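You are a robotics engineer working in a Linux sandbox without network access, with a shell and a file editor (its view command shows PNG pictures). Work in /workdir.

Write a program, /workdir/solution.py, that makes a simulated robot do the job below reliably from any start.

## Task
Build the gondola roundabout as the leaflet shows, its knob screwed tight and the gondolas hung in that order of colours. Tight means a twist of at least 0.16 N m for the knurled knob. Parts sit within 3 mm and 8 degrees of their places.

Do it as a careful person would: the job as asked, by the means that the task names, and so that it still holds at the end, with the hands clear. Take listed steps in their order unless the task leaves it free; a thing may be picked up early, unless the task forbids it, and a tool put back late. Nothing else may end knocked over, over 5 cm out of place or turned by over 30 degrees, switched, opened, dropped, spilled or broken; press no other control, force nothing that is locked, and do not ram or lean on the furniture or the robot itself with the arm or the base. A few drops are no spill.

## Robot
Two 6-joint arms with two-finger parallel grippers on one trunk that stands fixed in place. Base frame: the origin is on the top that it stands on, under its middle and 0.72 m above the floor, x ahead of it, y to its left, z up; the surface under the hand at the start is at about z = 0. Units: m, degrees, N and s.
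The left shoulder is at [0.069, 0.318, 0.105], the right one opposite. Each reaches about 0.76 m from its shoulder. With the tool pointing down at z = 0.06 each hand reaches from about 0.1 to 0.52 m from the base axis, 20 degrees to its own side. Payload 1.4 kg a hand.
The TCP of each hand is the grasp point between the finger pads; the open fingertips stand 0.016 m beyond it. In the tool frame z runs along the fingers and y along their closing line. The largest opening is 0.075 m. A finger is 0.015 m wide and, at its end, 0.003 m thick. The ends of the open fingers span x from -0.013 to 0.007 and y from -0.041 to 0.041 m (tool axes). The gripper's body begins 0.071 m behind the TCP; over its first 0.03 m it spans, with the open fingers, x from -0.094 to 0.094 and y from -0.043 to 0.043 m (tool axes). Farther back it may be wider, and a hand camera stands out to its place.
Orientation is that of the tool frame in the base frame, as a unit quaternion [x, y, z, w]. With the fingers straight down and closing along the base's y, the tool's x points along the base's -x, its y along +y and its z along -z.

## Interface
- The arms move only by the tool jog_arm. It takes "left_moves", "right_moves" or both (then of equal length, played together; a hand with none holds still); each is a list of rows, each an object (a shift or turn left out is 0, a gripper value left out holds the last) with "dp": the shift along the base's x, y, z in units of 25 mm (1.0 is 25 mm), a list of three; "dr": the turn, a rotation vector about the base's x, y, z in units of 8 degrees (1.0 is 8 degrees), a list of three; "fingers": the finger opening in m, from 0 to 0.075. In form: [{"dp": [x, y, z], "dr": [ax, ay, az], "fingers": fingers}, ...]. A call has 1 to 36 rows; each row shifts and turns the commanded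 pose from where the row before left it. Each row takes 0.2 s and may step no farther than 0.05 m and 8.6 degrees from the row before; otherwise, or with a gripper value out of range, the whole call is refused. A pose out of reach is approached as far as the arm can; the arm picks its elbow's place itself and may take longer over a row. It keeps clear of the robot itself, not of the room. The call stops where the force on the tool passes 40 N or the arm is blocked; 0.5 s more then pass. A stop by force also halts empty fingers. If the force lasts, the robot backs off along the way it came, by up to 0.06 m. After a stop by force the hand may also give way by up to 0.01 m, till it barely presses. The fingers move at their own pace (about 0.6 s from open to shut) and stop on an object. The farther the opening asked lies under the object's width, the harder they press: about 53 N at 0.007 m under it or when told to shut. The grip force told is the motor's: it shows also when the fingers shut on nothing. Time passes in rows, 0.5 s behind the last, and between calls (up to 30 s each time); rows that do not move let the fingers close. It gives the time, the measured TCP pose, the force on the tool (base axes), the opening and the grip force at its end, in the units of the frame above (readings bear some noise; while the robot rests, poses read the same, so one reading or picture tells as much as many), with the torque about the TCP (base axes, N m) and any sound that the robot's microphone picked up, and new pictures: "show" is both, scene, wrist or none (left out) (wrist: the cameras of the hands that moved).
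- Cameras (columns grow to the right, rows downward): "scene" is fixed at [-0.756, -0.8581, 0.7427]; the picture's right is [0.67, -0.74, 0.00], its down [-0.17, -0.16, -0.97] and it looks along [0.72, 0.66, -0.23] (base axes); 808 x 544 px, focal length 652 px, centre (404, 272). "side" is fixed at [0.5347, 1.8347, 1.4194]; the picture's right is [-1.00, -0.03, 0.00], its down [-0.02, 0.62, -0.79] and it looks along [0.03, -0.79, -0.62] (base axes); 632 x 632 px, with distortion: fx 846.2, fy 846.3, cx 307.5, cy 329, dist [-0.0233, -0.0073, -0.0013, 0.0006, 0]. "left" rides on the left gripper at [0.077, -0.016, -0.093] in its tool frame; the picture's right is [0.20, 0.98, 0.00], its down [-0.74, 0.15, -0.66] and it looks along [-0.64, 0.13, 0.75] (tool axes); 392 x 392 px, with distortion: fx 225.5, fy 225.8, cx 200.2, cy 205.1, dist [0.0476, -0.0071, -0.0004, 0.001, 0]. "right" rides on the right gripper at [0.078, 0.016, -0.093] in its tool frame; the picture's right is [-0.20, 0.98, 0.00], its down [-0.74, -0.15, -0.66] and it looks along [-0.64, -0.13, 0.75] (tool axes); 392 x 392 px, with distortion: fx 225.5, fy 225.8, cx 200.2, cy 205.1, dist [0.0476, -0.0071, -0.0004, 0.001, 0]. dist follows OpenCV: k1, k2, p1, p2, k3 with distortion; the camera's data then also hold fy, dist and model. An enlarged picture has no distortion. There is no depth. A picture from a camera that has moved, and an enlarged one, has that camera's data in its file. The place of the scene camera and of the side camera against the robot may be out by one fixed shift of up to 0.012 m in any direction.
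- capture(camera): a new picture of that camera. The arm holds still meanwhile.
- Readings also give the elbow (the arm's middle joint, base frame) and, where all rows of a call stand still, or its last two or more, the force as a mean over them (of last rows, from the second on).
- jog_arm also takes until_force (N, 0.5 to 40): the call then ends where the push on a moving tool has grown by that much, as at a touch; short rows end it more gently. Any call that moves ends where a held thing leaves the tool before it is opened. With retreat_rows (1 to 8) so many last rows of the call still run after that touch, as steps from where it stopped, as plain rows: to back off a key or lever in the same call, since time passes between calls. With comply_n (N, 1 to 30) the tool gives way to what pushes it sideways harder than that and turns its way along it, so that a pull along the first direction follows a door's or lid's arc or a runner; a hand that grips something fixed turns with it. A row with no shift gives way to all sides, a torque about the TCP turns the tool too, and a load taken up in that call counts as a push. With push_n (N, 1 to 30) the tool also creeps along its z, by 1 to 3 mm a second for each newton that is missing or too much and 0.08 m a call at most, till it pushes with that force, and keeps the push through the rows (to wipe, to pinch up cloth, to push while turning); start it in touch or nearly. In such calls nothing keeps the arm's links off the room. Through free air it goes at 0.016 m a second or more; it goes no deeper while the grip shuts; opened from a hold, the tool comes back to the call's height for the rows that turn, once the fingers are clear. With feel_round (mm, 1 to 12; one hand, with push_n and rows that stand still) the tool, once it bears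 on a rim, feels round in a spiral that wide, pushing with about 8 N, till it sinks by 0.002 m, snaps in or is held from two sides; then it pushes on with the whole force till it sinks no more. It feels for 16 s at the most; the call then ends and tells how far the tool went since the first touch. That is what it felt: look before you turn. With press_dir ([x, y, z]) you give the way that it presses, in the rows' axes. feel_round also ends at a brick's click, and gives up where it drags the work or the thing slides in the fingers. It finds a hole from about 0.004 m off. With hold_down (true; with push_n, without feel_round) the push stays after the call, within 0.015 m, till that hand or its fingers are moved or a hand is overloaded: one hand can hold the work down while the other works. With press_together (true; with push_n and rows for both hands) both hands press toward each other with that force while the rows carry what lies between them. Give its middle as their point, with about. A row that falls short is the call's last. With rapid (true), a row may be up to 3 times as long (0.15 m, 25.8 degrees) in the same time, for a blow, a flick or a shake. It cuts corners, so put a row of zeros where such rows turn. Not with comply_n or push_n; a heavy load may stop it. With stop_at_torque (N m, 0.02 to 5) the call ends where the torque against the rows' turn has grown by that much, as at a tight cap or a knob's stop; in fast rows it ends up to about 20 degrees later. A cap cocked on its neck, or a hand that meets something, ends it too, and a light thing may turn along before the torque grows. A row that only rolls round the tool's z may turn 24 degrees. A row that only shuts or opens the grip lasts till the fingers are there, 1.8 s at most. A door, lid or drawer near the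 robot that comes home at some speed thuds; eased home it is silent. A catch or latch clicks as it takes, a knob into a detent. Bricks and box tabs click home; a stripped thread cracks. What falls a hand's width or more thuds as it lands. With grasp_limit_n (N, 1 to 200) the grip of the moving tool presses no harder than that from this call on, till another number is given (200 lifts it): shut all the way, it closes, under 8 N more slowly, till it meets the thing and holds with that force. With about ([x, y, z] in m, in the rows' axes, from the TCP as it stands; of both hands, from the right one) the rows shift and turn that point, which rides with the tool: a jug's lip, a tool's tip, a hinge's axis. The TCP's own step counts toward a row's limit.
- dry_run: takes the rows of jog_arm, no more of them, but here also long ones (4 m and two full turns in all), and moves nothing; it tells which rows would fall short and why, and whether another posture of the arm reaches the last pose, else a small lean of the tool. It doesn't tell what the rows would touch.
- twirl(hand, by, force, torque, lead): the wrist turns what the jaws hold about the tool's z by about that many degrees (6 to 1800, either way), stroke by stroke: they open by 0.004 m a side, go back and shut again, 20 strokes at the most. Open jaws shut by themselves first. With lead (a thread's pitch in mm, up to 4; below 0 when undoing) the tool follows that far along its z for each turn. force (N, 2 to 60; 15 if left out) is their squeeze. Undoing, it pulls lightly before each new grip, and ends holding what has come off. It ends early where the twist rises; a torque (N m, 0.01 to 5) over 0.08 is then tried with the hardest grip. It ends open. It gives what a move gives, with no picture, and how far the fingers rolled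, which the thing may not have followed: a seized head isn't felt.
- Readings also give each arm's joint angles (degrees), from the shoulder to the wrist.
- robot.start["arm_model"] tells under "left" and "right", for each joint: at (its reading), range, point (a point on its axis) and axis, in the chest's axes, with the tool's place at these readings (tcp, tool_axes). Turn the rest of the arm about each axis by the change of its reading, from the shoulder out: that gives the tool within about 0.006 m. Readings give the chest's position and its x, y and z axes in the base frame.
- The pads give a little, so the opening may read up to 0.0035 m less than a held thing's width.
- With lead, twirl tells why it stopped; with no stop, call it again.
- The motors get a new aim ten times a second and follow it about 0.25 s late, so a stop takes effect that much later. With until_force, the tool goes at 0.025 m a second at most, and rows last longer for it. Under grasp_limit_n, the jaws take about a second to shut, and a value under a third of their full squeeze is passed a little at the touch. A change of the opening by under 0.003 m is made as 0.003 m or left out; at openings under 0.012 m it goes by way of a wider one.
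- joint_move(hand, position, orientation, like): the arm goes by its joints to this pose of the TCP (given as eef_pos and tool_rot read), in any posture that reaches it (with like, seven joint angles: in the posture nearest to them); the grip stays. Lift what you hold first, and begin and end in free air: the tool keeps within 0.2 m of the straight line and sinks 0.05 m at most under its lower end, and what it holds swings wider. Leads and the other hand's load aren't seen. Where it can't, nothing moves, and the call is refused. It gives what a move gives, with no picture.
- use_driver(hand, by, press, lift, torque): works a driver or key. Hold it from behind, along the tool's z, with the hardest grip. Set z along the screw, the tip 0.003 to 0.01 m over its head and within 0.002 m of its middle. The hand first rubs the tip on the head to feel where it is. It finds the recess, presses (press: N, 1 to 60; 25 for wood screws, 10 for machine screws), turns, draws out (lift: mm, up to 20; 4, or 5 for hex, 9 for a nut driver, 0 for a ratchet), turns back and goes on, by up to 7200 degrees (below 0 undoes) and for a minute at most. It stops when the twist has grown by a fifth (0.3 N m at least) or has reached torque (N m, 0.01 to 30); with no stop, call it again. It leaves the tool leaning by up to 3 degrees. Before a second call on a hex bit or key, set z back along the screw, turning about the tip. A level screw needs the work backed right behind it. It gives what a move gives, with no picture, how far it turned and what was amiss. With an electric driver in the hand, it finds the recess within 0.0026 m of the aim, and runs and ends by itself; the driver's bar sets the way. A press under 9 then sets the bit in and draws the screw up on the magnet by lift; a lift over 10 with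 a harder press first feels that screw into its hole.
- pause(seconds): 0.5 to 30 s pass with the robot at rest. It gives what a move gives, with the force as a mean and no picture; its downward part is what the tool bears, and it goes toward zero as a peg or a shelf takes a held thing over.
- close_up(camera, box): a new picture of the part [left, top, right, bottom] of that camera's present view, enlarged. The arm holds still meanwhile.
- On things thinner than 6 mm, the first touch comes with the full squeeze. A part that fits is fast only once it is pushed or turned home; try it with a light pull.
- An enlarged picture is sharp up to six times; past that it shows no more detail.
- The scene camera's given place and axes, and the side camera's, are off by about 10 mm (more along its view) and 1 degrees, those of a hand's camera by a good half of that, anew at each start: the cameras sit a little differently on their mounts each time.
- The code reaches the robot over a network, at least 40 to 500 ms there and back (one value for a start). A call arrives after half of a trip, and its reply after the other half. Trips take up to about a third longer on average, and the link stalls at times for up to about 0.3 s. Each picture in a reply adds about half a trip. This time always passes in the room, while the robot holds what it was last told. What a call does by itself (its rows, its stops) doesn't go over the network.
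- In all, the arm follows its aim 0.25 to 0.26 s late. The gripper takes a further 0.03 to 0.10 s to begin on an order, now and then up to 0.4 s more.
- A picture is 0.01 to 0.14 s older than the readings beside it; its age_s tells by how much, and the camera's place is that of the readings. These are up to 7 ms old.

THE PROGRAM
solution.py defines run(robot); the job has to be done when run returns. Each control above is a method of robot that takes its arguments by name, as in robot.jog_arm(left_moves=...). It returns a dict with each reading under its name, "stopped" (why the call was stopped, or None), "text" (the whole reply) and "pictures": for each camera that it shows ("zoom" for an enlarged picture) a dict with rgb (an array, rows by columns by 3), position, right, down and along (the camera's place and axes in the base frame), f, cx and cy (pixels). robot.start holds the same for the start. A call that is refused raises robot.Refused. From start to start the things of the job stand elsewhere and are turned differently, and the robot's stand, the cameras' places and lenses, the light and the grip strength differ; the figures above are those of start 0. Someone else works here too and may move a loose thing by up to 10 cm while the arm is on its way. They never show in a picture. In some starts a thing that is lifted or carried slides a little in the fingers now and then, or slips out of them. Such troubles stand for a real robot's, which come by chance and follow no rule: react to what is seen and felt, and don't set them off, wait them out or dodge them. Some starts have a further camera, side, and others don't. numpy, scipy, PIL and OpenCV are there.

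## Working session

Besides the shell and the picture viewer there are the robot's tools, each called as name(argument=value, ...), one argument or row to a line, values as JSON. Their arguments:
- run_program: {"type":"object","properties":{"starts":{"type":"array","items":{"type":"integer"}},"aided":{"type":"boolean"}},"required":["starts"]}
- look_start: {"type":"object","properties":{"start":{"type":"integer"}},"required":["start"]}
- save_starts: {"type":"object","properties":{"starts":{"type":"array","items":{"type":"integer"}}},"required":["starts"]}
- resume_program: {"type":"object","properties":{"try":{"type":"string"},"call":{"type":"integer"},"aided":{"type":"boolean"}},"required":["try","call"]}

Start 0 reads:
time_s: 0.0
left_eef_pos: [0.1867, 0.6298, 0.1095]
left_tool_rot: [-0.008, 1.0, 0.002, -0.004]
left_contact_force: [0.4, 0.0, -0.3]
left_torque: [-0.04, -0.02, 0.01]
left_opening: 0.0749
left_gripper_force: 0.0
left_joint angles: [-62.5, 22.2, 0.0, 81.5, 76.2, 90.6, -61.5]
left_elbow: [0.1148, 0.4061, 0.349]
right_eef_pos: [0.3981, -0.295, 0.1215]
right_tool_rot: [0.003, 1.0, 0.005, -0.011]
right_contact_force: [-0.9, -0.7, 0.1]
right_torque: [-0.01, 0.01, 0.0]
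right_opening: 0.0749
right_gripper_force: 0.1
right_joint angles: [0.5, 26.1, 0.0, 73.5, 81.7, 89.4, 0.8]
right_elbow: [0.1959, -0.2992, 0.3422]
chest position: [0.0, 0.0001, 0.1051]
chest axes: [[1.0, 0.0, 0.0], [0.0, 1.0, 0.0], [0.0, 0.0, 1.0]]
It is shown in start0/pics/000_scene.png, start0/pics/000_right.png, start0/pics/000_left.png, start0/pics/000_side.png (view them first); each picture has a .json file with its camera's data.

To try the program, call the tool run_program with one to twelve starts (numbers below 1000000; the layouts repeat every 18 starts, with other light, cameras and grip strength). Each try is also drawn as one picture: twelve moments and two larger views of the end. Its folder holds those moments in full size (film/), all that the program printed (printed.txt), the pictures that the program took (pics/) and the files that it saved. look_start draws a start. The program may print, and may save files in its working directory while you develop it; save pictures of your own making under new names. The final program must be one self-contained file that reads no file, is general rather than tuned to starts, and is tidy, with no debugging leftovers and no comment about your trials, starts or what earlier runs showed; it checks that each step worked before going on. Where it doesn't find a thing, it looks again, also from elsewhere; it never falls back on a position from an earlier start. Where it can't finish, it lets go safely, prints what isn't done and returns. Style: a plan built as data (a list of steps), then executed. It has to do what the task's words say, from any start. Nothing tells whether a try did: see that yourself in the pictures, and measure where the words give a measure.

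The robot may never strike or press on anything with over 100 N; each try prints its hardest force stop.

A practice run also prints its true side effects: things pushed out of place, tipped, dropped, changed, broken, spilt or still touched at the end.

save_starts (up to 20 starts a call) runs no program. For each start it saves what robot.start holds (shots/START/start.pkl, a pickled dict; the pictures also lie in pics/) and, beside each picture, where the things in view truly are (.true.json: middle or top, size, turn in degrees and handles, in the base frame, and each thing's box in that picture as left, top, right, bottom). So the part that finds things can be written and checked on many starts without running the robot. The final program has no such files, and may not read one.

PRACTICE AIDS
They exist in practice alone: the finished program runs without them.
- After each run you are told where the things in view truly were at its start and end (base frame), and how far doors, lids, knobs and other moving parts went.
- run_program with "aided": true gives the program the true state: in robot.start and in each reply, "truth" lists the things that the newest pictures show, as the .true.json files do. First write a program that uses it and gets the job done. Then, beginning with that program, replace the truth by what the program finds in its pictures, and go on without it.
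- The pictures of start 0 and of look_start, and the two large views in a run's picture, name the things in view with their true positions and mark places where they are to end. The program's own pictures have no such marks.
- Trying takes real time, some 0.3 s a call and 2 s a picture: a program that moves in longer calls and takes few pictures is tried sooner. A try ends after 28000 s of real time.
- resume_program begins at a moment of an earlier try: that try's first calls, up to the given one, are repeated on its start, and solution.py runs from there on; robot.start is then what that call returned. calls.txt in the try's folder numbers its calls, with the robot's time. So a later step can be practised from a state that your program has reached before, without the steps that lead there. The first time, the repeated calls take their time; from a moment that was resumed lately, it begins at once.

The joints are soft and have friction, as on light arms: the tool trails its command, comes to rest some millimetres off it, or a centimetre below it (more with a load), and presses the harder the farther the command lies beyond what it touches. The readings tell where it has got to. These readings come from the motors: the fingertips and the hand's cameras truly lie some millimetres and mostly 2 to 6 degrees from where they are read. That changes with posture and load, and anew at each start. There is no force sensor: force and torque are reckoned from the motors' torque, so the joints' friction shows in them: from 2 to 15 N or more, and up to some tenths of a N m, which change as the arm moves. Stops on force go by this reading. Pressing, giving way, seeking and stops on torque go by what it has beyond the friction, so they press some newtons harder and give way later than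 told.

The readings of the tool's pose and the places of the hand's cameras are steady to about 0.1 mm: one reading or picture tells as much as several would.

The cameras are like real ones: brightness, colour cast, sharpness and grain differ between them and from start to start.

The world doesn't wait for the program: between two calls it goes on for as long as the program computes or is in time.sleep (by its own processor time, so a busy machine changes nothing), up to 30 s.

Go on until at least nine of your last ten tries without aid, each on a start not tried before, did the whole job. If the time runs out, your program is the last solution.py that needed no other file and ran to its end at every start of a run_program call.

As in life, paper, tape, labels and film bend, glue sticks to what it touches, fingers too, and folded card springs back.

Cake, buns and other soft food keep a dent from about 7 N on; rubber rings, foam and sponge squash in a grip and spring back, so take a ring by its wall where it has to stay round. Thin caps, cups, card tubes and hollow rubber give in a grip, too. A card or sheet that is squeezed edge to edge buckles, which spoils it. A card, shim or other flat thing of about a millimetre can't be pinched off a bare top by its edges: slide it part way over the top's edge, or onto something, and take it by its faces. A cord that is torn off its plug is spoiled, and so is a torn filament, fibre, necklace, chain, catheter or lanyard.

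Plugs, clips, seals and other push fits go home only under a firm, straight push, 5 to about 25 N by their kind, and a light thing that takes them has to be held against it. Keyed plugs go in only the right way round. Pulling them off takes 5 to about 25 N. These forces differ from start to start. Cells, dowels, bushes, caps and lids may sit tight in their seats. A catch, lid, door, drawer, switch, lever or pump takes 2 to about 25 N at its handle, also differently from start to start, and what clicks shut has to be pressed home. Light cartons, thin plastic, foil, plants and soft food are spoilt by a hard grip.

```bash
cd /workdir; ls -laR . | head -50; cat start0/pics/*.json; nproc; free -g; python3 -c "import cv2, scipy, numpy; print(cv2.__version__, scipy.__version__, numpy.__version__)"
```

```text
.:
total 16
drwxr-xr-x  4 agent agent 4096 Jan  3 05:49 .
drwxr-xr-x 22 root  root  4096 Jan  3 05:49 ..
drwxr-xr-x  2 agent agent 4096 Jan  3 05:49 pics
drwxr-xr-x  3 agent agent 4096 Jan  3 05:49 start0

./pics:
total 8
drwxr-xr-x 2 agent agent 4096 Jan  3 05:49 .
drwxr-xr-x 4 agent agent 4096 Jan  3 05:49 ..

./start0:
total 12
drwxr-xr-x 3 agent agent 4096 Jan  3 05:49 .
drwxr-xr-x 4 agent agent 4096 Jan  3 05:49 ..
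drwxr-xr-x 2 agent agent 4096 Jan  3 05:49 pics

./start0/pics:
total 1648
drwxr-xr-x 2 agent agent   4096 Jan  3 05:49 .
drwxr-xr-x 3 agent agent   4096 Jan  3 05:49 ..
-rw-r--r-- 1 agent agent    276 Jan  1  1970 000_left.json
-rw-r--r-- 1 agent agent 238946 Jan  1  1970 000_left.png
-rw-r--r-- 1 agent agent    278 Jan  1  1970 000_right.json
-rw-r--r-- 1 agent agent 217249 Jan  1  1970 000_right.png
-rw-r--r-- 1 agent agent    197 Jan  1  1970 000_scene.json
-rw-r--r-- 1 agent agent 619556 Jan  1  1970 000_scene.png
-rw-r--r-- 1 agent agent    279 Jan  1  1970 000_side.json
-rw-r--r-- 1 agent agent 574059 Jan  1  1970 000_side.png
{"position": [0.1099, 0.6136, 0.2035], "right": [-0.2186, 0.9758, 0.0069], "down": [0.7419, 0.1616, 0.6508], "along": [0.6339, 0.1473, -0.7592], "f": 225.5, "cx": 200.2, "cy": 205.1, "fy": 225.8, "dist": [0.0476, -0.0071, -0.0004, 0.001, 0], "model": "radial", "age_s": 0.033}{"position": [0.3228, -0.2789, 0.2162], "right": [0.2097, 0.9777, 0.0069], "down": [0.7517, -0.1658, 0.6382], "along": [0.6252, -0.1286, -0.7698], "f": 225.5, "cx": 200.2, "cy": 205.1, "fy": 225.8, "dist": [0.0476, -0.0071, -0.0004, 0.001, 0], "model": "radial", "age_s": 0.024}{"position": [-0.756, -0.8581, 0.7427], "right": [0.6747, -0.7381, 0.0], "down": [-0.171, -0.1564, -0.9728], "along": [0.718, 0.6564, -0.2317], "f": 652.3, "cx": 404.0, "cy": 272.0, "age_s": 0.039}{"position": [0.5347, 1.8347, 1.4194], "right": [-0.9995, -0.0319, 0.0], "down": [-0.0197, 0.6181, -0.7858], "along": [0.0251, -0.7854, -0.6184], "f": 846.2, "cx": 307.5, "cy": 329.0, "fy": 846.3, "dist": [-0.0233, -0.0073, -0.0013, 0.0006, 0], "model": "radial", "age_s": 0.033}2
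               total        used        free      shared  buff/cache   available
Mem:               3           0           3           0           0           3
Swap:              0           0           0
4.12.0 1.16.1 2.3.5
```

View /workdir/start0/pics/000_scene.png

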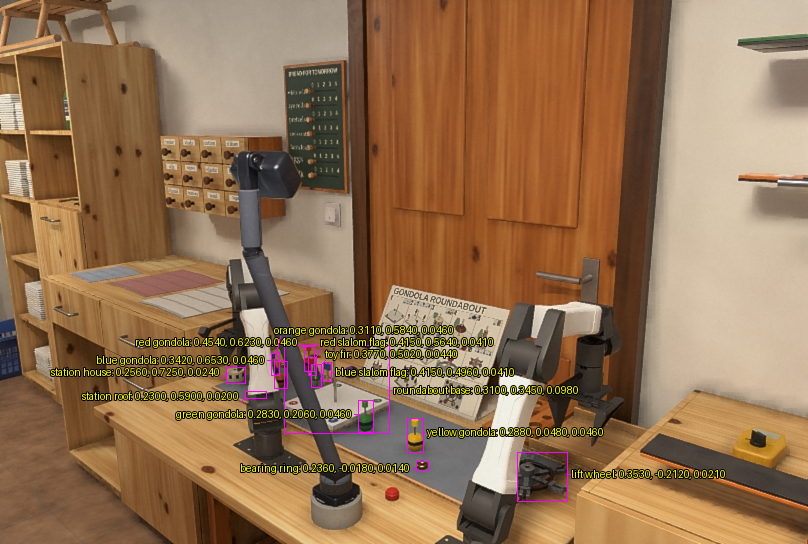

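View /workdir/start0/pics/000_side.png

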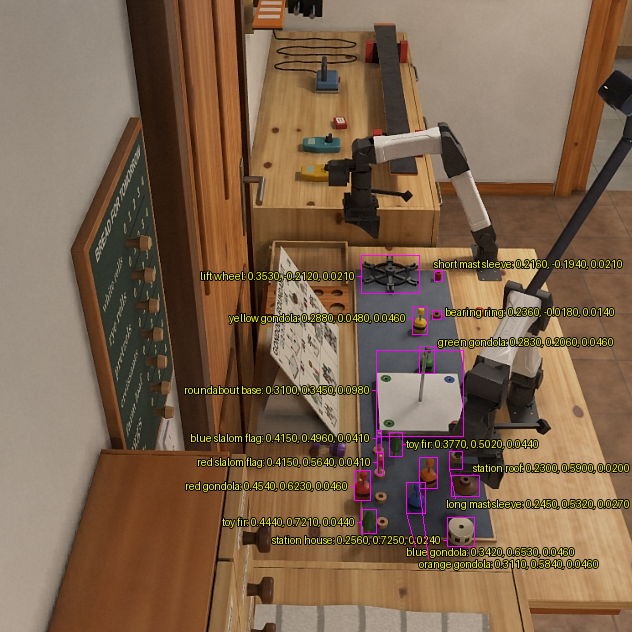

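View /workdir/start0/pics/000_left.png

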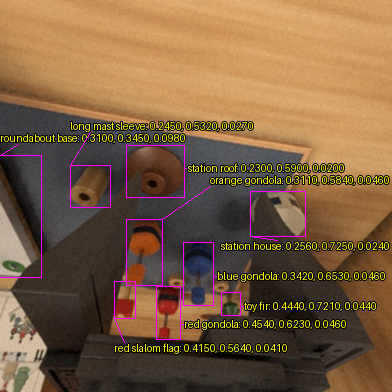

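View /workdir/start0/pics/000_right.png

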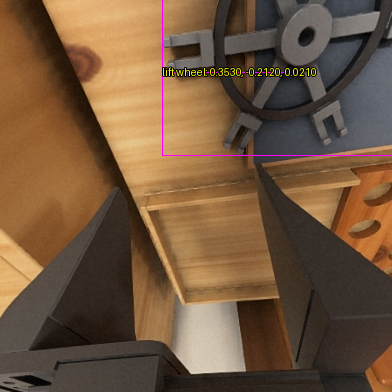

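save_starts(
  starts=[0,1,2,3,4,5,6,7,8,9,10,11,12,13,14,15,16,17],
)

```text
shots/0: start.pkl, pics/000_scene.true.json, pics/000_right.true.json, pics/000_left.true.json, pics/000_side.true.json
shots/1: start.pkl, pics/000_scene.true.json, pics/000_right.true.json, pics/000_left.true.json, pics/000_side.true.json
shots/2: start.pkl, pics/000_scene.true.json, pics/000_right.true.json, pics/000_left.true.json, pics/000_side.true.json
shots/3: start.pkl, pics/000_scene.true.json, pics/000_right.true.json, pics/000_left.true.json, pics/000_side.true.json
shots/4: start.pkl, pics/000_scene.true.json, pics/000_right.true.json, pics/000_left.true.json, pics/000_side.true.json
shots/5: start.pkl, pics/000_scene.true.json, pics/000_right.true.json, pics/000_left.true.json, pics/000_side.true.json
shots/6: start.pkl, pics/000_scene.true.json, pics/000_right.true.json, pics/000_left.true.json, pics/000_side.true.json
shots/7: start.pkl, pics/000_scene.true.json, pics/000_right.true.json, pics/000_left.true.json, pics/000_side.true.json
shots/8: start.pkl, pics/000_scene.true.json, pics/000_right.true.json, pics/000_left.true.json, pics/000_side.true.json
shots/9: start.pkl, pics/000_scene.true.json, pics/000_right.true.json, pics/000_left.true.json, pics/000_side.true.json
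shots/10: start.pkl, pics/000_scene.true.json, pics/000_right.true.json, pics/000_left.true.json, pics/000_side.true.json
shots/11: start.pkl, pics/000_scene.true.json, pics/000_right.true.json, pics/000_left.true.json, pics/000_side.true.json
shots/12: start.pkl, pics/000_scene.true.json, pics/000_right.true.json, pics/000_left.true.json, pics/000_side.true.json
shots/13: start.pkl, pics/000_scene.true.json, pics/000_right.true.json, pics/000_left.true.json, pics/000_side.true.json
shots/14: start.pkl, pics/000_scene.true.json, pics/000_right.true.json, pics/000_left.true.json, pics/000_side.true.json
shots/15: start.pkl, pics/000_scene.true.json, pics/000_right.true.json, pics/000_left.true.json, pics/000_side.true.json
shots/16: start.pkl, pics/000_scene.true.json, pics/000_right.true.json, pics/000_left.true.json, pics/000_side.true.json
shots/17: start.pkl, pics/000_scene.true.json, pics/000_right.true.json, pics/000_left.true.json, pics/000_side.true.json
```

```bash
cd /workdir; ls -R shots/0 shots/1; for f in shots/0/pics/*.true.json; do echo $f; cat $f; echo; done; python3 -c "
import pickle
d=pickle.load(open('shots/0/start.pkl','rb'))
for k,v in d.items():
    if k!='pictures': print(k,':',v)
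print({k:{a:(b if a!='rgb' else b.shape) for a,b in v.items()} for k,v in d['pictures'].items()})
"
```

```text
shots/0:
pics
start.pkl

shots/0/pics:
000_left.json
000_left.png
000_left.true.json
000_right.json
000_right.png
000_right.true.json
000_scene.json
000_scene.png
000_scene.true.json
000_side.json
000_side.png
000_side.true.json

shots/1:
pics
start.pkl

shots/1/pics:
000_left.json
000_left.png
000_left.true.json
000_right.json
000_right.png
000_right.true.json
000_scene.json
000_scene.png
000_scene.true.json
000_side.json
000_side.png
000_side.true.json
shots/0/pics/000_left.true.json
{"time_s": 0.0, "things": [{"name": "roundabout base", "centre": [0.31, 0.345, 0.098], "size": [0.2, 0.2, 0.178], "yaw": -90.0, "tilt": 0, "foot_top_z": [0.009, 0.187], "box": [-5, 155, 41, 277]}, {"name": "toy fir", "centre": [0.444, 0.721, 0.044], "size": [0.03, 0.03, 0.069], "yaw": 26.0, "tilt": 0, "foot_top_z": [0.009, 0.078], "box": [221, 292, 240, 315]}, {"name": "toy fir", "centre": [0.377, 0.502, 0.044], "size": [0.03, 0.03, 0.069], "yaw": -14.0, "tilt": 0, "foot_top_z": [0.009, 0.078]}, {"name": "red slalom flag", "centre": [0.415, 0.564, 0.041], "size": [0.026, 0.009, 0.064], "yaw": -90.0, "tilt": 0, "foot_top_z": [0.009, 0.073], "box": [114, 281, 135, 318]}, {"name": "blue slalom flag", "centre": [0.415, 0.496, 0.041], "size": [0.026, 0.009, 0.064], "yaw": -90.0, "tilt": 0, "foot_top_z": [0.009, 0.073]}, {"name": "station house", "centre": [0.256, 0.725, 0.024], "size": [0.052, 0.049, 0.03], "yaw": 24.0, "tilt": 0, "foot_top_z": [0.009, 0.039], "box": [250, 191, 305, 236]}, {"name": "station roof", "centre": [0.23, 0.59, 0.02], "size": [0.058, 0.055, 0.022], "yaw": -90.0, "tilt": 0, "foot_top_z": [0.009, 0.031], "box": [126, 145, 184, 197]}, {"name": "long mast sleeve",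 "centre": [0.245, 0.532, 0.027], "size": [0.024, 0.023, 0.036], "yaw": -157.0, "tilt": 0, "foot_top_z": [0.009, 0.045], "box": [70, 165, 110, 207]}, {"name": "short mast sleeve", "centre": [0.216, -0.194, 0.021], "size": [0.02, 0.019, 0.024], "yaw": 81.0, "tilt": 0, "foot_top_z": [0.009, 0.033]}, {"name": "bearing ring", "centre": [0.236, -0.018, 0.014], "size": [0.026, 0.025, 0.009], "yaw": 102.0, "tilt": 0, "foot_top_z": [0.009, 0.018]}, {"name": "lift wheel", "centre": [0.353, -0.212, 0.021], "size": [0.182, 0.166, 0.024], "yaw": 88.0, "tilt": 0, "foot_top_z": [0.009, 0.033]}, {"name": "red gondola", "centre": [0.454, 0.623, 0.046], "size": [0.034, 0.034, 0.074], "yaw": 91.0, "tilt": 0, "foot_top_z": [0.009, 0.083], "box": [156, 286, 180, 339]}, {"name": "yellow gondola", "centre": [0.288, 0.048, 0.046], "size": [0.034, 0.034, 0.074], "yaw": -111.0, "tilt": 0, "foot_top_z": [0.009, 0.083]}, {"name": "blue gondola", "centre": [0.342, 0.653, 0.046], "size": [0.034, 0.034, 0.074], "yaw": -29.0, "tilt": 0, "foot_top_z": [0.009, 0.083], "box": [183, 242, 213, 305]}, {"name": "green gondola", "centre": [0.283, 0.206, 0.046], "size": [0.034, 0.034, 0.074], "yaw": 71.0, "tilt": 0, "foot_top_z": [0.009, 0.083]}, {"name": "orange gondola", "centre": [0.311, 0.584, 0.046], "size": [0.034, 0.034, 0.074], "yaw": 113.0, "tilt": 0, "foot_top_z": [0.009, 0.083], "box": [126, 219, 162, 285]}]}
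shots/0/pics/000_right.true.json
{"time_s": 0.0, "things": [{"name": "roundabout base", "centre": [0.31, 0.345, 0.098], "size": [0.2, 0.2, 0.178], "yaw": -90.0, "tilt": 0, "foot_top_z": [0.009, 0.187]}, {"name": "toy fir", "centre": [0.444, 0.721, 0.044], "size": [0.03, 0.03, 0.069], "yaw": 26.0, "tilt": 0, "foot_top_z": [0.009, 0.078]}, {"name": "toy fir", "centre": [0.377, 0.502, 0.044], "size": [0.03, 0.03, 0.069], "yaw": -14.0, "tilt": 0, "foot_top_z": [0.009, 0.078]}, {"name": "red slalom flag", "centre": [0.415, 0.564, 0.041], "size": [0.026, 0.009, 0.064], "yaw": -90.0, "tilt": 0, "foot_top_z": [0.009, 0.073]}, {"name": "blue slalom flag", "centre": [0.415, 0.496, 0.041], "size": [0.026, 0.009, 0.064], "yaw": -90.0, "tilt": 0, "foot_top_z": [0.009, 0.073]}, {"name": "station house", "centre": [0.256, 0.725, 0.024], "size": [0.052, 0.049, 0.03], "yaw": 24.0, "tilt": 0, "foot_top_z": [0.009, 0.039]}, {"name": "station roof", "centre": [0.23, 0.59, 0.02], "size": [0.058, 0.055, 0.022], "yaw": -90.0, "tilt": 0, "foot_top_z": [0.009, 0.031]}, {"name": "long mast sleeve", "centre": [0.245, 0.532, 0.027], "size": [0.024, 0.023, 0.036], "yaw": -157.0, "tilt": 0, "foot_top_z": [0.009, 0.045]}, {"name": "short mast sleeve", "centre": [0.216, -0.194, 0.021], "size": [0.02, 0.019, 0.024], "yaw": 81.0, "tilt": 0, "foot_top_z": [0.009, 0.033]}, {"name": "bearing ring", "centre": [0.236, -0.018, 0.014], "size": [0.026, 0.025, 0.009], "yaw": 102.0, "tilt": 0, "foot_top_z": [0.009, 0.018]}, {"name": "lift wheel", "centre": [0.353, -0.212, 0.021], "size": [0.182, 0.166, 0.024], "yaw": 88.0, "tilt": 0, "foot_top_z": [0.009, 0.033], "box": [162, -5, 411, 155]}, {"name": "red gondola", "centre": [0.454, 0.623, 0.046], "size": [0.034, 0.034, 0.074], "yaw": 91.0, "tilt": 0, "foot_top_z":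 [0.009, 0.083]}, {"name": "yellow gondola", "centre": [0.288, 0.048, 0.046], "size": [0.034, 0.034, 0.074], "yaw": -111.0, "tilt": 0, "foot_top_z": [0.009, 0.083]}, {"name": "blue gondola", "centre": [0.342, 0.653, 0.046], "size": [0.034, 0.034, 0.074], "yaw": -29.0, "tilt": 0, "foot_top_z": [0.009, 0.083]}, {"name": "green gondola", "centre": [0.283, 0.206, 0.046], "size": [0.034, 0.034, 0.074], "yaw": 71.0, "tilt": 0, "foot_top_z": [0.009, 0.083]}, {"name": "orange gondola", "centre": [0.311, 0.584, 0.046], "size": [0.034, 0.034, 0.074], "yaw": 113.0, "tilt": 0, "foot_top_z": [0.009, 0.083]}]}
shots/0/pics/000_scene.true.json
{"time_s": 0.0, "things": [{"name": "roundabout base", "centre": [0.31, 0.345, 0.098], "size": [0.2, 0.2, 0.178], "yaw": -90.0, "tilt": 0, "foot_top_z": [0.009, 0.187], "box": [284, 345, 389, 433]}, {"name": "toy fir", "centre": [0.444, 0.721, 0.044], "size": [0.03, 0.03, 0.069], "yaw": 26.0, "tilt": 0, "foot_top_z": [0.009, 0.078]}, {"name": "toy fir", "centre": [0.377, 0.502, 0.044], "size": [0.03, 0.03, 0.069], "yaw": -14.0, "tilt": 0, "foot_top_z": [0.009, 0.078], "box": [311, 364, 321, 387]}, {"name": "red slalom flag", "centre": [0.415, 0.564, 0.041], "size": [0.026, 0.009, 0.064], "yaw": -90.0, "tilt": 0, "foot_top_z": [0.009, 0.073], "box": [308, 357, 316, 375]}, {"name": "blue slalom flag", "centre": [0.415, 0.496, 0.041], "size": [0.026, 0.009, 0.064], "yaw": -90.0, "tilt": 0, "foot_top_z": [0.009, 0.073], "box": [323, 362, 331, 381]}, {"name": "station house", "centre": [0.256, 0.725, 0.024], "size": [0.052, 0.049, 0.03], "yaw": 24.0, "tilt": 0, "foot_top_z": [0.009, 0.039], "box": [226, 367, 245, 383]}, {"name": "station roof", "centre": [0.23, 0.59, 0.02], "size": [0.058, 0.055, 0.022], "yaw": -90.0, "tilt": 0, "foot_top_z": [0.009,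 0.031], "box": [245, 391, 266, 398]}, {"name": "long mast sleeve", "centre": [0.245, 0.532, 0.027], "size": [0.024, 0.023, 0.036], "yaw": -157.0, "tilt": 0, "foot_top_z": [0.009, 0.045]}, {"name": "short mast sleeve", "centre": [0.216, -0.194, 0.021], "size": [0.02, 0.019, 0.024], "yaw": 81.0, "tilt": 0, "foot_top_z": [0.009, 0.033]}, {"name": "bearing ring", "centre": [0.236, -0.018, 0.014], "size": [0.026, 0.025, 0.009], "yaw": 102.0, "tilt": 0, "foot_top_z": [0.009, 0.018], "box": [416, 461, 428, 470]}, {"name": "lift wheel", "centre": [0.353, -0.212, 0.021], "size": [0.182, 0.166, 0.024], "yaw": 88.0, "tilt": 0, "foot_top_z": [0.009, 0.033], "box": [517, 452, 567, 501]}, {"name": "red gondola", "centre": [0.454, 0.623, 0.046], "size": [0.034, 0.034, 0.074], "yaw": 91.0, "tilt": 0, "foot_top_z": [0.009, 0.083], "box": [304, 346, 314, 371]}, {"name": "yellow gondola", "centre": [0.288, 0.048, 0.046], "size": [0.034, 0.034, 0.074], "yaw": -111.0, "tilt": 0, "foot_top_z": [0.009, 0.083], "box": [407, 418, 423, 452]}, {"name": "blue gondola", "centre": [0.342, 0.653, 0.046], "size": [0.034, 0.034, 0.074], "yaw": -29.0, "tilt": 0, "foot_top_z": [0.009, 0.083], "box": [271, 353, 279, 375]}, {"name": "green gondola", "centre": [0.283, 0.206, 0.046], "size": [0.034, 0.034, 0.074], "yaw": 71.0, "tilt": 0, "foot_top_z": [0.009, 0.083], "box": [358, 400, 373, 432]}, {"name": "orange gondola", "centre": [0.311, 0.584, 0.046], "size": [0.034, 0.034, 0.074], "yaw": 113.0, "tilt": 0, "foot_top_z": [0.009, 0.083], "box": [274, 361, 287, 388]}]}
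shots/0/pics/000_side.true.json
{"time_s": 0.0, "things": [{"name": "roundabout base", "centre": [0.31, 0.345, 0.098], "size": [0.2, 0.2, 0.178], "yaw": -90.0, "tilt": 0, "foot_top_z": [0.009, 0.187], "box": [376, 350, 463, 436]}, {"name": "toy fir", "centre": [0.444, 0.721, 0.044], "size": [0.03, 0.03, 0.069], "yaw": 26.0, "tilt": 0, "foot_top_z": [0.009, 0.078], "box": [361, 509, 376, 533]}, {"name": "toy fir", "centre": [0.377, 0.502, 0.044], "size": [0.03, 0.03, 0.069], "yaw": -14.0, "tilt": 0, "foot_top_z": [0.009, 0.078], "box": [389, 432, 402, 456]}, {"name": "red slalom flag", "centre": [0.415, 0.564, 0.041], "size": [0.026, 0.009, 0.064], "yaw": -90.0, "tilt": 0, "foot_top_z": [0.009, 0.073], "box": [377, 452, 383, 474]}, {"name": "blue slalom flag", "centre": [0.415, 0.496, 0.041], "size": [0.026, 0.009, 0.064], "yaw": -90.0, "tilt": 0, "foot_top_z": [0.009, 0.073], "box": [376, 430, 381, 452]}, {"name": "station house", "centre": [0.256, 0.725, 0.024], "size": [0.052, 0.049, 0.03], "yaw": 24.0, "tilt": 0, "foot_top_z": [0.009, 0.039], "box": [447, 517, 474, 546]}, {"name": "station roof", "centre": [0.23, 0.59, 0.02], "size": [0.058, 0.055, 0.022], "yaw": -90.0, "tilt": 0, "foot_top_z": [0.009, 0.031], "box": [451, 475, 479, 496]}, {"name": "long mast sleeve", "centre": [0.245, 0.532, 0.027], "size": [0.024, 0.023, 0.036], "yaw": -157.0, "tilt": 0, "foot_top_z": [0.009, 0.045], "box": [449, 451, 462, 469]}, {"name": "short mast sleeve", "centre": [0.216, -0.194, 0.021], "size": [0.02, 0.019, 0.024], "yaw": 81.0, "tilt": 0, "foot_top_z": [0.009, 0.033], "box": [434, 271, 442, 281]}, {"name": "bearing ring", "centre": [0.236, -0.018, 0.014], "size": [0.026, 0.025, 0.009], "yaw": 102.0, "tilt": 0, "foot_top_z": [0.009, 0.018], "box": [432, 310, 441, 319]}, {"name":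 "lift wheel", "centre": [0.353, -0.212, 0.021], "size": [0.182, 0.166, 0.024], "yaw": 88.0, "tilt": 0, "foot_top_z": [0.009, 0.033], "box": [361, 255, 419, 293]}, {"name": "red gondola", "centre": [0.454, 0.623, 0.046], "size": [0.034, 0.034, 0.074], "yaw": 91.0, "tilt": 0, "foot_top_z": [0.009, 0.083], "box": [354, 470, 370, 500]}, {"name": "yellow gondola", "centre": [0.288, 0.048, 0.046], "size": [0.034, 0.034, 0.074], "yaw": -111.0, "tilt": 0, "foot_top_z": [0.009, 0.083], "box": [412, 307, 427, 334]}, {"name": "blue gondola", "centre": [0.342, 0.653, 0.046], "size": [0.034, 0.034, 0.074], "yaw": -29.0, "tilt": 0, "foot_top_z": [0.009, 0.083], "box": [406, 482, 425, 513]}, {"name": "green gondola", "centre": [0.283, 0.206, 0.046], "size": [0.034, 0.034, 0.074], "yaw": 71.0, "tilt": 0, "foot_top_z": [0.009, 0.083], "box": [419, 346, 434, 373]}, {"name": "orange gondola", "centre": [0.311, 0.584, 0.046], "size": [0.034, 0.034, 0.074], "yaw": 113.0, "tilt": 0, "foot_top_z": [0.009, 0.083], "box": [419, 457, 437, 488]}]}
stopped : None
text : time_s: 0.0
left_eef_pos: [0.1867, 0.6298, 0.1095]
left_tool_rot: [-0.008, 1.0, 0.002, -0.004]
left_contact_force: [0.4, 0.0, -0.3]
left_torque: [-0.04, -0.02, 0.01]
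left_opening: 0.0749
left_gripper_force: 0.0
left_joint angles: [-62.5, 22.2, 0.0, 81.5, 76.2, 90.6, -61.5]
left_elbow: [0.1148, 0.4061, 0.349]
right_eef_pos: [0.3981, -0.295, 0.1215]
right_tool_rot: [0.003, 1.0, 0.005, -0.011]
right_contact_force: [-0.9, -0.7, 0.1]
right_torque: [-0.01, 0.01, 0.0]
right_opening: 0.0749
right_gripper_force: 0.1
right_joint angles: [0.5, 26.1, 0.0, 73.5, 81.7, 89.4, 0.8]
right_elbow: [0.1959, -0.2992, 0.3422]
chest position: [0.0, 0.0001, 0.1051]
chest axes: [[1.0, 0.0, 0.0], [0.0, 1.0, 0.0], [0.0, 0.0, 1.0]]
time_s : 0.0
left_eef_pos : [0.1867, 0.6298, 0.1095]
left_tool_rot : [-0.008, 1.0, 0.002, -0.004]
left_contact_force : [0.4, 0.0, -0.3]
left_torque : [-0.04, -0.02, 0.01]
left_opening : 0.0749
left_gripper_force : 0.0
left_joint angles : [-62.5, 22.2, 0.0, 81.5, 76.2, 90.6, -61.5]
left_elbow : [0.1148, 0.4061, 0.349]
right_eef_pos : [0.3981, -0.295, 0.1215]
right_tool_rot : [0.003, 1.0, 0.005, -0.011]
right_contact_force : [-0.9, -0.7, 0.1]
right_torque : [-0.01, 0.01, 0.0]
right_opening : 0.0749
right_gripper_force : 0.1
right_joint angles : [0.5, 26.1, 0.0, 73.5, 81.7, 89.4, 0.8]
right_elbow : [0.1959, -0.2992, 0.3422]
chest position : [0.0, 0.0001, 0.1051]
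chest axes : [[1.0, 0.0, 0.0], [0.0, 1.0, 0.0], [0.0, 0.0, 1.0]]
arm_model : {'left': {'at': [-62.46, 22.25, 0.0, 81.54, 76.24, 90.55, -61.55], 'range': [[-148.0, 173.0], [-88.0, 118.0], [0.0, 0.0], [2.0, 175.0], [-88.0, 88.0], [2.0, 178.0], [-118.0, 118.0]], 'point': [[0.06, 0.3, -0.0409], [0.0693, 0.3177, 0.0], [0.0693, 0.3177, 0.0], [0.1155, 0.4063, 0.2444], [0.2321, 0.63, 0.2443], [0.2503, 0.665, 0.1702], [0.2318, 0.6301, 0.135]], 'axis': [[0.0, 0.0, -1.0], [-0.8867, 0.4624, 0.0], [0.0, 0.0, 0.0], [-0.8867, 0.4624, 0.0], [-0.8867, 0.4624, 0.0], [0.4624, 0.8867, -0.0005], [0.0088, -0.004, 1.0]], 'slides': [False, False, False, False, False, False, False], 'tcp': [0.1866, 0.63, 0.0044], 'tool_axes': [[-0.9998, -0.0159, 0.0087], [-0.0159, 0.9999, 0.0042], [-0.0088, 0.004, -1.0]]}, 'right': {'at': [0.46, 26.06, 0.0, 73.5, 81.68, 89.36, 0.83], 'range': [[-148.0, 173.0], [-88.0, 118.0], [0.0, 0.0], [2.0, 175.0], [-88.0, 88.0], [2.0, 178.0], [-118.0, 118.0]], 'point': [[0.06, -0.3, -0.0409], [0.08, -0.2998, 0.0], [0.08, -0.2998, 0.0], [0.196, -0.2989, 0.2372], [0.4475, -0.2968, 0.2557], [0.4854, -0.2966, 0.1808], [0.4451, -0.2965, 0.1464]], 'axis': [[0.0, 0.0, 1.0], [-0.0081, 1.0, 0.0], [0.0, 0.0, 0.0], [-0.0081, 1.0, 0.0], [-0.0081, 1.0, 0.0], [-0.9997, -0.0081, 0.0217], [-0.0218, 0.0111, -0.9997]], 'slides': [False, False, False, False, False, False, False], 'tcp': [0.3983, -0.2948, 0.0164], 'tool_axes': [[-0.9997, 0.0065, 0.0219], [0.0067, 0.9999, 0.0109], [-0.0218, 0.0111, -0.9997]]}}
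{'scene': {'position': array([-0.756 , -0.8581,  0.7427]), 'right': array([ 0.6747, -0.7381,  0.    ]), 'down': array([-0.171 , -0.1564, -0.9728]), 'along': array([ 0.718 ,  0.6564, -0.2317]), 'f': 652.3, 'cx': 404.0, 'cy': 272.0, 'age_s': 0.039, 'rgb': (544, 808, 3)}, 'right': {'position': array([ 0.3228, -0.2789,  0.2162]), 'right': array([0.2097, 0.9777, 0.0069]), 'down': array([ 0.7517, -0.1658,  0.6382]), 'along': array([ 0.6252, -0.1286, -0.7698]), 'f': 225.5, 'cx': 200.2, 'cy': 205.1, 'fy': 225.8, 'dist': array([ 0.0476, -0.0071, -0.0004,  0.001 ,  0.    ]), 'model': 'radial', 'age_s': 0.024, 'rgb': (392, 392, 3)}, 'left': {'position': array([0.1099, 0.6136, 0.2035]), 'right': array([-0.2186,  0.9758,  0.0069]), 'down': array([0.7419, 0.1616, 0.6508]), 'along': array([ 0.6339,  0.1473, -0.7592]), 'f': 225.5, 'cx': 200.2, 'cy': 205.1, 'fy': 225.8, 'dist': array([ 0.0476, -0.0071, -0.0004,  0.001 ,  0.    ]), 'model': 'radial', 'age_s': 0.033, 'rgb': (392, 392, 3)}, 'side': {'position': array([0.5347, 1.8347, 1.4194]), 'right': array([-0.9995, -0.0319,  0.    ]), 'down': array([-0.0197,  0.6181, -0.7858]), 'along': array([ 0.0251, -0.7854, -0.6184]), 'f': 846.2, 'cx': 307.5, 'cy': 329.0, 'fy': 846.3, 'dist': array([-0.0233, -0.0073, -0.0013,  0.0006,  0.    ]), 'model': 'radial', 'age_s': 0.033, 'rgb': (632, 632, 3)}}
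```

```bash
cd /workdir; mkdir -p dev; cat > dev/lay.py <<'E'
import json,pickle
for s in range(18):
    d=pickle.load(open(f'shots/{s}/start.pkl','rb'))
    T=json.load(open(f'shots/{s}/pics/000_scene.true.json'))['things']
    print('==',s,d['left_eef_pos'],d['right_eef_pos'],{k:(v['position'].round(2).tolist(),v['rgb'].shape[:2],v['f']) for k,v in d['pictures'].items()}, d['chest position'])
    print('; '.join(f"{t['name']} {t['centre'][:2]} {t['yaw']:.0f}"+(f" tilt{t['tilt']}" if t['tilt'] else '') for t in T))
E
python3 dev/lay.py
```

```text
== 0 [0.1867, 0.6298, 0.1095] [0.3981, -0.295, 0.1215] {'scene': ([-0.76, -0.86, 0.74], (544, 808), 652.3), 'right': ([0.32, -0.28, 0.22], (392, 392), 225.5), 'left': ([0.11, 0.61, 0.2], (392, 392), 225.5), 'side': ([0.53, 1.83, 1.42], (632, 632), 846.2)} [0.0, 0.0001, 0.1051]
roundabout base [0.31, 0.345] -90; toy fir [0.444, 0.721] 26; toy fir [0.377, 0.502] -14; red slalom flag [0.415, 0.564] -90; blue slalom flag [0.415, 0.496] -90; station house [0.256, 0.725] 24; station roof [0.23, 0.59] -90; long mast sleeve [0.245, 0.532] -157; short mast sleeve [0.216, -0.194] 81; bearing ring [0.236, -0.018] 102; lift wheel [0.353, -0.212] 88; red gondola [0.454, 0.623] 91; yellow gondola [0.288, 0.048] -111; blue gondola [0.342, 0.653] -29; green gondola [0.283, 0.206] 71; orange gondola [0.311, 0.584] 113
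== 1 [0.1909, 0.6283, 0.1094] [0.3973, -0.2949, 0.1217] {'scene': ([-0.54, -0.65, 0.92], (544, 808), 433.2), 'right': ([0.32, -0.28, 0.22], (392, 392), 225.5), 'left': ([0.11, 0.61, 0.2], (392, 392), 225.5), 'side': ([-0.05, -0.59, 1.44], (632, 632), 414.2)} [0.0001, -0.0001, 0.105]
roundabout base [0.26, 0.195] -90; toy fir [0.403, 0.565] 150; toy fir [0.403, 0.482] -42; red slalom flag [0.365, 0.414] -90; blue slalom flag [0.365, 0.346] -90; station house [0.124, 0.555] -109 tilt20; station roof [0.18, 0.44] -90; long mast sleeve [0.207, 0.337] -117; short mast sleeve [0.192, -0.201] -66; bearing ring [0.151, -0.172] -78; lift wheel [0.285, -0.324] -93; red gondola [0.321, 0.359] -91; yellow gondola [0.253, -0.145] 25; blue gondola [0.258, 0.583] 151; green gondola [0.325, -0.135] 48; orange gondola [0.481, 0.346] -90 tilt90
== 2 [0.2232, 0.5058, 0.1131] [0.397, -0.2942, 0.1214] {'scene': ([0.69, 1.44, 1.02], (544, 808), 549.6), 'right': ([0.32, -0.28, 0.22], (392, 392), 225.5), 'left': ([0.15, 0.49, 0.21], (392, 392), 225.5), 'side': ([-0.28, -0.77, 1.15], (632, 632), 478.8)} [-0.0002, 0.0001, 0.1049]
roundabout base [0.36, 0.145] -90; toy fir [0.519, 0.489] 86; toy fir [0.519, 0.436] 26; red slalom flag [0.465, 0.364] -90; blue slalom flag [0.465, 0.296] -90; station house [0.362, 0.412] 104; station roof [0.28, 0.39] -90; long mast sleeve [0.28, 0.305] -90; short mast sleeve [0.201, -0.275] 102 tilt90; bearing ring [0.272, -0.323] -105; lift wheel [0.412, -0.393] 92; red gondola [0.447, 0.461] -28; yellow gondola [0.317, -0.156] -118; blue gondola [0.36, 0.601] 3 tilt90; green gondola [0.429, -0.21] 142; orange gondola [0.506, 0.376] -102
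== 3 [0.1884, 0.6274, 0.114] [0.3982, -0.2941, 0.1212] {'scene': ([-1.25, 1.72, 0.79], (544, 808), 747.3), 'right': ([0.32, -0.28, 0.22], (392, 392), 225.5), 'left': ([0.11, 0.61, 0.21], (392, 392), 225.5), 'side': ([-0.3, -0.6, 1.35], (632, 632), 461.8)} [-0.0001, 0.0, 0.105]
roundabout base [0.26, 0.195] -90; toy fir [0.42, 0.526] 129; toy fir [0.33, 0.568] 83; red slalom flag [0.365, 0.414] -90; blue slalom flag [0.365, 0.346] -90; station house [0.179, 0.554] 147; station roof [0.18, 0.44] -90; long mast sleeve [0.192, 0.378] 113; short mast sleeve [0.2, -0.215] 64; bearing ring [0.144, -0.184] -103; lift wheel [0.31, -0.29] -90; red gondola [0.325, 0.42] -4; yellow gondola [0.059, -0.108] 59; blue gondola [0.265, 0.57] -117; green gondola [0.27, -0.131] -23; orange gondola [0.315, 0.476] -14
== 4 [0.2174, 0.51, 0.1141] [0.3979, -0.2947, 0.1213] {'scene': ([0.63, 1.46, 0.98], (544, 808), 568.1), 'right': ([0.32, -0.28, 0.22], (392, 392), 225.5), 'left': ([0.14, 0.49, 0.21], (392, 392), 225.5), 'side': ([-0.44, -0.98, 1.33], (632, 632), 549.7)} [-0.0002, 0.0001, 0.1051]
roundabout base [0.31, 0.145] -90; toy fir [0.294, 0.354] -117; toy fir [0.382, 0.369] -87; red slalom flag [0.415, 0.364] -90; blue slalom flag [0.415, 0.296] -90; station house [0.23, 0.485] -90; station roof [0.23, 0.39] -90; long mast sleeve [0.093, 0.438] -13; short mast sleeve [0.233, -0.377] 133; bearing ring [0.142, -0.223] 169; lift wheel [0.36, -0.34] -90; red gondola [0.535, 0.494] 86 tilt90; yellow gondola [0.283, -0.162] 57; blue gondola [0.287, 0.515] 101; green gondola [0.423, -0.18] 70; orange gondola [0.376, 0.424] 175
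== 5 [0.3967, 0.294, 0.1181] [0.3977, -0.2943, 0.1246] {'scene': ([-0.51, 1.71, 0.82], (544, 808), 659.5), 'right': ([0.32, -0.28, 0.22], (392, 392), 225.5), 'left': ([0.32, 0.28, 0.21], (392, 392), 225.5), 'side': ([0.34, 1.3, 1.36], (632, 632), 525.1)} [-0.0001, 0.0001, 0.105]
roundabout base [0.26, 0.195] -90; toy fir [0.49, 0.324] 92 tilt102; toy fir [0.311, 0.562] 152; red slalom flag [0.365, 0.414] -90; blue slalom flag [0.365, 0.346] -90; station house [0.14, 0.552] 161; station roof [0.18, 0.44] -90; long mast sleeve [0.197, 0.351] 7; short mast sleeve [0.201, -0.222] 108; bearing ring [-0.046, -0.208] -147; lift wheel [0.31, -0.29] -90; red gondola [0.3, 0.448] -23; yellow gondola [0.241, -0.145] -126; blue gondola [0.246, 0.584] -129; green gondola [0.373, -0.151] -150; orange gondola [0.484, 0.378] -93 tilt90
== 6 [0.1867, 0.63, 0.1084] [0.3981, -0.2946, 0.1216] {'scene': ([-0.55, -0.73, 0.74], (544, 808), 519.2), 'right': ([0.32, -0.28, 0.22], (392, 392), 225.5), 'left': ([0.11, 0.61, 0.2], (392, 392), 225.5), 'side': ([-0.43, 1.88, 0.81], (632, 632), 560.3)} [0.0001, -0.0001, 0.1051]
roundabout base [0.36, 0.295] -90; toy fir [0.427, 0.644] -23; toy fir [0.451, 0.559] 2; red slalom flag [0.465, 0.514] -90; blue slalom flag [0.465, 0.446] -90; station house [0.277, 0.683] 22; station roof [0.313, 0.541] 82; long mast sleeve [0.307, 0.443] -171; short mast sleeve [0.157, -0.154] 26; bearing ring [0.261, -0.057] 26; lift wheel [0.417, -0.285] -100; red gondola [0.59, 0.641] 88 tilt90; yellow gondola [0.11, -0.007] 55; blue gondola [0.328, 0.608] -21; green gondola [0.451, -0.11] -78; orange gondola [0.581, 0.486] -85 tilt90
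== 7 [0.2156, 0.5109, 0.117] [0.3973, -0.2945, 0.1243] {'scene': ([-0.34, -0.98, 0.79], (544, 808), 455.0), 'right': ([0.32, -0.28, 0.22], (392, 392), 225.5), 'left': ([0.14, 0.5, 0.21], (392, 392), 225.5), 'side': ([-0.6, -0.99, 1.34], (632, 632), 592.0)} [-0.0, 0.0001, 0.105]
roundabout base [0.36, 0.145] -90; toy fir [0.432, 0.479] 96; toy fir [0.5, 0.427] -166; red slalom flag [0.465, 0.364] -90; blue slalom flag [0.465, 0.296] -90; station house [0.293, 0.526] -2; station roof [0.188, 0.469] -112; long mast sleeve [0.312, 0.339] -153; bearing ring [0.236, -0.213] -114; lift wheel [0.391, -0.403] -83; red gondola [0.423, 0.296] 4; yellow gondola [0.332, -0.152] -92; blue gondola [0.369, 0.613] 4 tilt90; green gondola [0.476, -0.217] -113; orange gondola [0.338, 0.452] -108; purple gondola [0.375, 0.295] -90
== 8 [0.2032, 0.6243, 0.1093] [0.3966, -0.2953, 0.1221] {'scene': ([0.62, 1.54, 0.91], (544, 808), 528.7), 'right': ([0.32, -0.28, 0.22], (392, 392), 225.5), 'left': ([0.13, 0.61, 0.2], (392, 392), 225.5), 'side': ([-0.23, -1.07, 1.42], (632, 632), 545.3)} [0.0001, -0.0, 0.1049]
roundabout base [0.36, 0.195] -90; toy fir [0.482, 0.554] 107; toy fir [0.501, 0.495] 141; red slalom flag [0.465, 0.414] -90; blue slalom flag [0.465, 0.346] -90; station house [0.402, 0.464] -41; station roof [0.314, 0.461] 179; long mast sleeve [0.28, 0.355] -90; short mast sleeve [0.201, -0.133] -90 tilt90; bearing ring [0.136, -0.245] 36; lift wheel [0.4, -0.38] 14; red gondola [0.558, 0.38] 102 tilt90; yellow gondola [0.35, -0.157] 71; blue gondola [0.286, 0.564] 3; green gondola [0.486, -0.19] 12; orange gondola [0.425, 0.373] -170
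== 9 [0.1864, 0.6299, 0.1091] [0.398, -0.2948, 0.1217] {'scene': ([-1.04, -1.2, 1.08], (544, 808), 730.1), 'right': ([0.32, -0.28, 0.22], (392, 392), 225.5), 'left': ([0.11, 0.61, 0.2], (392, 392), 225.5), 'side': ([-0.04, -0.76, 1.25], (632, 632), 437.2)} [-0.0001, -0.0002, 0.1051]
roundabout base [0.26, 0.195] -90; toy fir [0.226, 0.367] 22; toy fir [0.42, 0.415] 13; red slalom flag [0.365, 0.414] -90; blue slalom flag [0.365, 0.346] -90; station house [0.145, 0.543] 173; station roof [0.18, 0.44] -90; long mast sleeve [0.18, 0.355] -90; short mast sleeve [0.138, -0.181] 132; bearing ring [-0.007, -0.131] -157; lift wheel [0.31, -0.29] -90; red gondola [0.328, 0.391] 3; yellow gondola [0.195, -0.129] -139; blue gondola [0.296, 0.658] -5 tilt90; green gondola [0.223, 0.057] -63; orange gondola [0.251, 0.466] 179
== 10 [0.397, 0.2939, 0.1139] [0.3975, -0.2949, 0.1217] {'scene': ([-0.68, 1.52, 1.08], (544, 808), 669.3), 'right': ([0.32, -0.28, 0.22], (392, 392), 225.5), 'left': ([0.32, 0.28, 0.21], (392, 392), 225.5), 'side': ([-0.39, -1.18, 1.16], (632, 632), 614.1)} [-0.0001, 0.0002, 0.1051]
roundabout base [0.36, 0.195] -90; toy fir [0.451, 0.542] -41; toy fir [0.432, 0.396] -5; red slalom flag [0.465, 0.414] -90; blue slalom flag [0.465, 0.346] -90; station house [0.306, 0.579] -151; station roof [0.28, 0.44] -90; long mast sleeve [0.28, 0.355] -90; short mast sleeve [0.142, -0.206] 117; bearing ring [0.303, -0.211] -148; lift wheel [0.4, -0.383] -177; red gondola [0.154, 0.57] 91 tilt90; yellow gondola [0.359, -0.22] -64; blue gondola [0.367, 0.359] -15; green gondola [0.487, -0.197] 59; orange gondola [0.58, 0.543] 98 tilt90
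== 11 [0.2138, 0.6195, 0.1076] [0.3981, -0.2941, 0.1209] {'scene': ([-0.53, -0.63, 1.03], (544, 808), 406.7), 'right': ([0.32, -0.28, 0.22], (392, 392), 225.5), 'left': ([0.14, 0.6, 0.2], (392, 392), 225.5), 'side': ([0.14, -0.71, 1.4], (632, 632), 422.5)} [-0.0002, 0.0, 0.1051]
roundabout base [0.26, 0.195] -90; toy fir [0.351, 0.561] 40; toy fir [0.485, 0.567] -112 tilt102; red slalom flag [0.365, 0.414] -90; blue slalom flag [0.365, 0.346] -90; station house [0.17, 0.568] -99; station roof [0.18, 0.44] -90; long mast sleeve [0.18, 0.355] -90; short mast sleeve [0.139, -0.193] -142; bearing ring [0.133, -0.368] -21; lift wheel [0.313, -0.32] 92; red gondola [0.283, 0.433] 96; yellow gondola [0.258, -0.194] 172; blue gondola [0.252, 0.546] 60; green gondola [0.357, -0.143] 162; orange gondola [0.275, 0.485] -90
== 12 [0.3969, 0.294, 0.1141] [0.3972, -0.2943, 0.122] {'scene': ([-1.45, 1.95, 1.12], (544, 808), 747.3), 'right': ([0.32, -0.28, 0.22], (392, 392), 225.5), 'left': ([0.32, 0.28, 0.21], (392, 392), 225.5), 'side': ([-0.36, -0.75, 1.2], (632, 632), 437.0)} [0.0001, -0.0001, 0.1051]
roundabout base [0.31, 0.145] -90; toy fir [0.444, 0.513] -42; toy fir [0.457, 0.295] 53; red slalom flag [0.415, 0.364] -90; blue slalom flag [0.415, 0.296] -90; station house [0.202, 0.514] 62; station roof [0.23, 0.39] -90; long mast sleeve [0.23, 0.305] -90; short mast sleeve [0.226, -0.288] 174; lift wheel [0.277, -0.434] -137; red gondola [0.315, 0.313] 24; yellow gondola [0.305, -0.18] -90; blue gondola [0.338, 0.491] 42; green gondola [0.282, -0.131] 89; orange gondola [0.308, 0.43] 111; purple gondola [0.374, 0.288] -151
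== 13 [0.3974, 0.2943, 0.1135] [0.398, -0.2946, 0.1211] {'scene': ([-0.37, 1.25, 0.9], (544, 808), 496.5), 'right': ([0.32, -0.28, 0.22], (392, 392), 225.5), 'left': ([0.32, 0.28, 0.21], (392, 392), 225.5), 'side': ([-0.88, -1.98, 0.85], (632, 632), 846.2)} [-0.0, 0.0, 0.1049]
roundabout base [0.31, 0.145] -90; toy fir [0.468, 0.295] 119; toy fir [0.364, 0.544] 77; red slalom flag [0.415, 0.364] -90; blue slalom flag [0.415, 0.296] -90; station house [0.27, 0.495] 92; station roof [0.23, 0.39] -90; long mast sleeve [0.104, 0.453] -176; short mast sleeve [0.242, -0.338] -45; bearing ring [0.243, -0.283] -162; lift wheel [0.36, -0.34] -90; red gondola [0.273, 0.29] 28; yellow gondola [0.279, -0.154] -72; blue gondola [0.453, 0.488] 148; green gondola [0.373, -0.183] -68; orange gondola [0.348, 0.288] 6
== 14 [0.233, 0.6114, 0.1069] [0.3983, -0.2942, 0.1213] {'scene': ([-0.38, -0.7, 1.03], (544, 808), 418.6), 'right': ([0.32, -0.28, 0.22], (392, 392), 225.5), 'left': ([0.16, 0.59, 0.2], (392, 392), 225.5), 'side': ([0.51, 1.33, 1.36], (632, 632), 535.2)} [-0.0001, -0.0002, 0.105]
roundabout base [0.36, 0.195] -90; toy fir [0.517, 0.523] 88; toy fir [0.376, 0.664] 53 tilt102; red slalom flag [0.465, 0.414] -90; blue slalom flag [0.465, 0.346] -90; station house [0.295, 0.57] 87; station roof [0.28, 0.44] -90; long mast sleeve [0.299, 0.362] 29; short mast sleeve [0.167, -0.202] -165; bearing ring [0.22, -0.364] -130 tilt25; lift wheel [0.41, -0.29] -90; red gondola [0.375, 0.415] -90; yellow gondola [0.332, -0.133] -72; blue gondola [0.435, 0.575] -163; green gondola [0.328, 0.052] -3; orange gondola [0.359, 0.504] 95
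== 15 [0.2016, 0.5197, 0.1135] [0.3974, -0.2944, 0.1214] {'scene': ([-0.47, -0.79, 0.67], (544, 808), 482.4), 'right': ([0.32, -0.28, 0.22], (392, 392), 225.5), 'left': ([0.13, 0.5, 0.21], (392, 392), 225.5), 'side': ([-0.35, -0.42, 1.41], (632, 632), 473.2)} [0.0, -0.0, 0.105]
roundabout base [0.26, 0.145] -90; toy fir [0.287, 0.453] 168; toy fir [0.416, 0.359] -139; red slalom flag [0.365, 0.364] -90; blue slalom flag [0.365, 0.296] -90; station house [0.153, 0.53] 10; station roof [0.18, 0.39] -90; long mast sleeve [0.213, 0.289] -97; short mast sleeve [0.203, -0.191] 110; bearing ring [0.146, -0.294] 82; lift wheel [0.31, -0.34] -90; red gondola [0.275, 0.365] -90; yellow gondola [0.255, -0.18] -90; blue gondola [0.364, 0.532] 148; green gondola [0.192, -0.126] -84; orange gondola [0.488, 0.3] -84 tilt90
== 16 [0.185, 0.6274, 0.0989] [0.3978, -0.295, 0.121] {'scene': ([-0.27, -0.75, 1.0], (544, 808), 406.5), 'right': ([0.32, -0.28, 0.22], (392, 392), 225.5), 'left': ([0.11, 0.61, 0.19], (392, 392), 225.5), 'side': ([0.56, 1.82, 1.46], (632, 632), 846.2)} [0.0, 0.0, 0.1049]
roundabout base [0.31, 0.345] -90; toy fir [0.448, 0.741] 63; toy fir [0.469, 0.507] -101; red slalom flag [0.415, 0.564] -90; blue slalom flag [0.415, 0.496] -90; station house [0.23, 0.748] 41 tilt15; station roof [0.23, 0.59] -90; long mast sleeve [0.013, 0.541] 123; short mast sleeve [0.145, -0.187] 41; bearing ring [0.112, 0.0] 6; lift wheel [0.295, -0.234] 170; red gondola [0.459, 0.617] 101; yellow gondola [0.305, 0.02] -90; blue gondola [0.344, 0.698] 170; green gondola [0.28, 0.071] -84; orange gondola [0.358, 0.636] 70
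== 17 [0.186, 0.6296, 0.1078] [0.3979, -0.2944, 0.1213] {'scene': ([-0.35, -1.08, 1.03], (544, 808), 540.0), 'right': ([0.32, -0.28, 0.22], (392, 392), 225.5), 'left': ([0.11, 0.61, 0.2], (392, 392), 225.5), 'side': ([0.54, 1.43, 1.37], (632, 632), 632.9)} [0.0001, -0.0, 0.1051]
roundabout base [0.31, 0.345] -90; toy fir [0.407, 0.647] -71; toy fir [0.331, 0.499] -4; red slalom flag [0.415, 0.564] -90; blue slalom flag [0.415, 0.496] -90; station house [0.169, 0.696] 57 tilt17; station roof [0.261, 0.632] -166; long mast sleeve [0.241, 0.486] 168; short mast sleeve [0.214, -0.227] -136; bearing ring [0.018, -0.081] 6; lift wheel [0.363, -0.227] 83; red gondola [0.325, 0.565] -90; yellow gondola [0.255, 0.04] -125; blue gondola [0.536, 0.561] 89 tilt90; green gondola [0.22, 0.138] -26; orange gondola [0.378, 0.545] 176
```

```bash
cd /workdir; python3 -c "
from PIL import Image
ims=[Image.open(f'shots/{s}/pics/000_scene.png') for s in range(0,6)]
W=808;H=544
o=Image.new('RGB',(W*2,H*3))
for i,m in enumerate(ims): o.paste(m,((i%2)*W,(i//2)*H))
o.save('dev/m.png')
"
```

```text
(no output)
```

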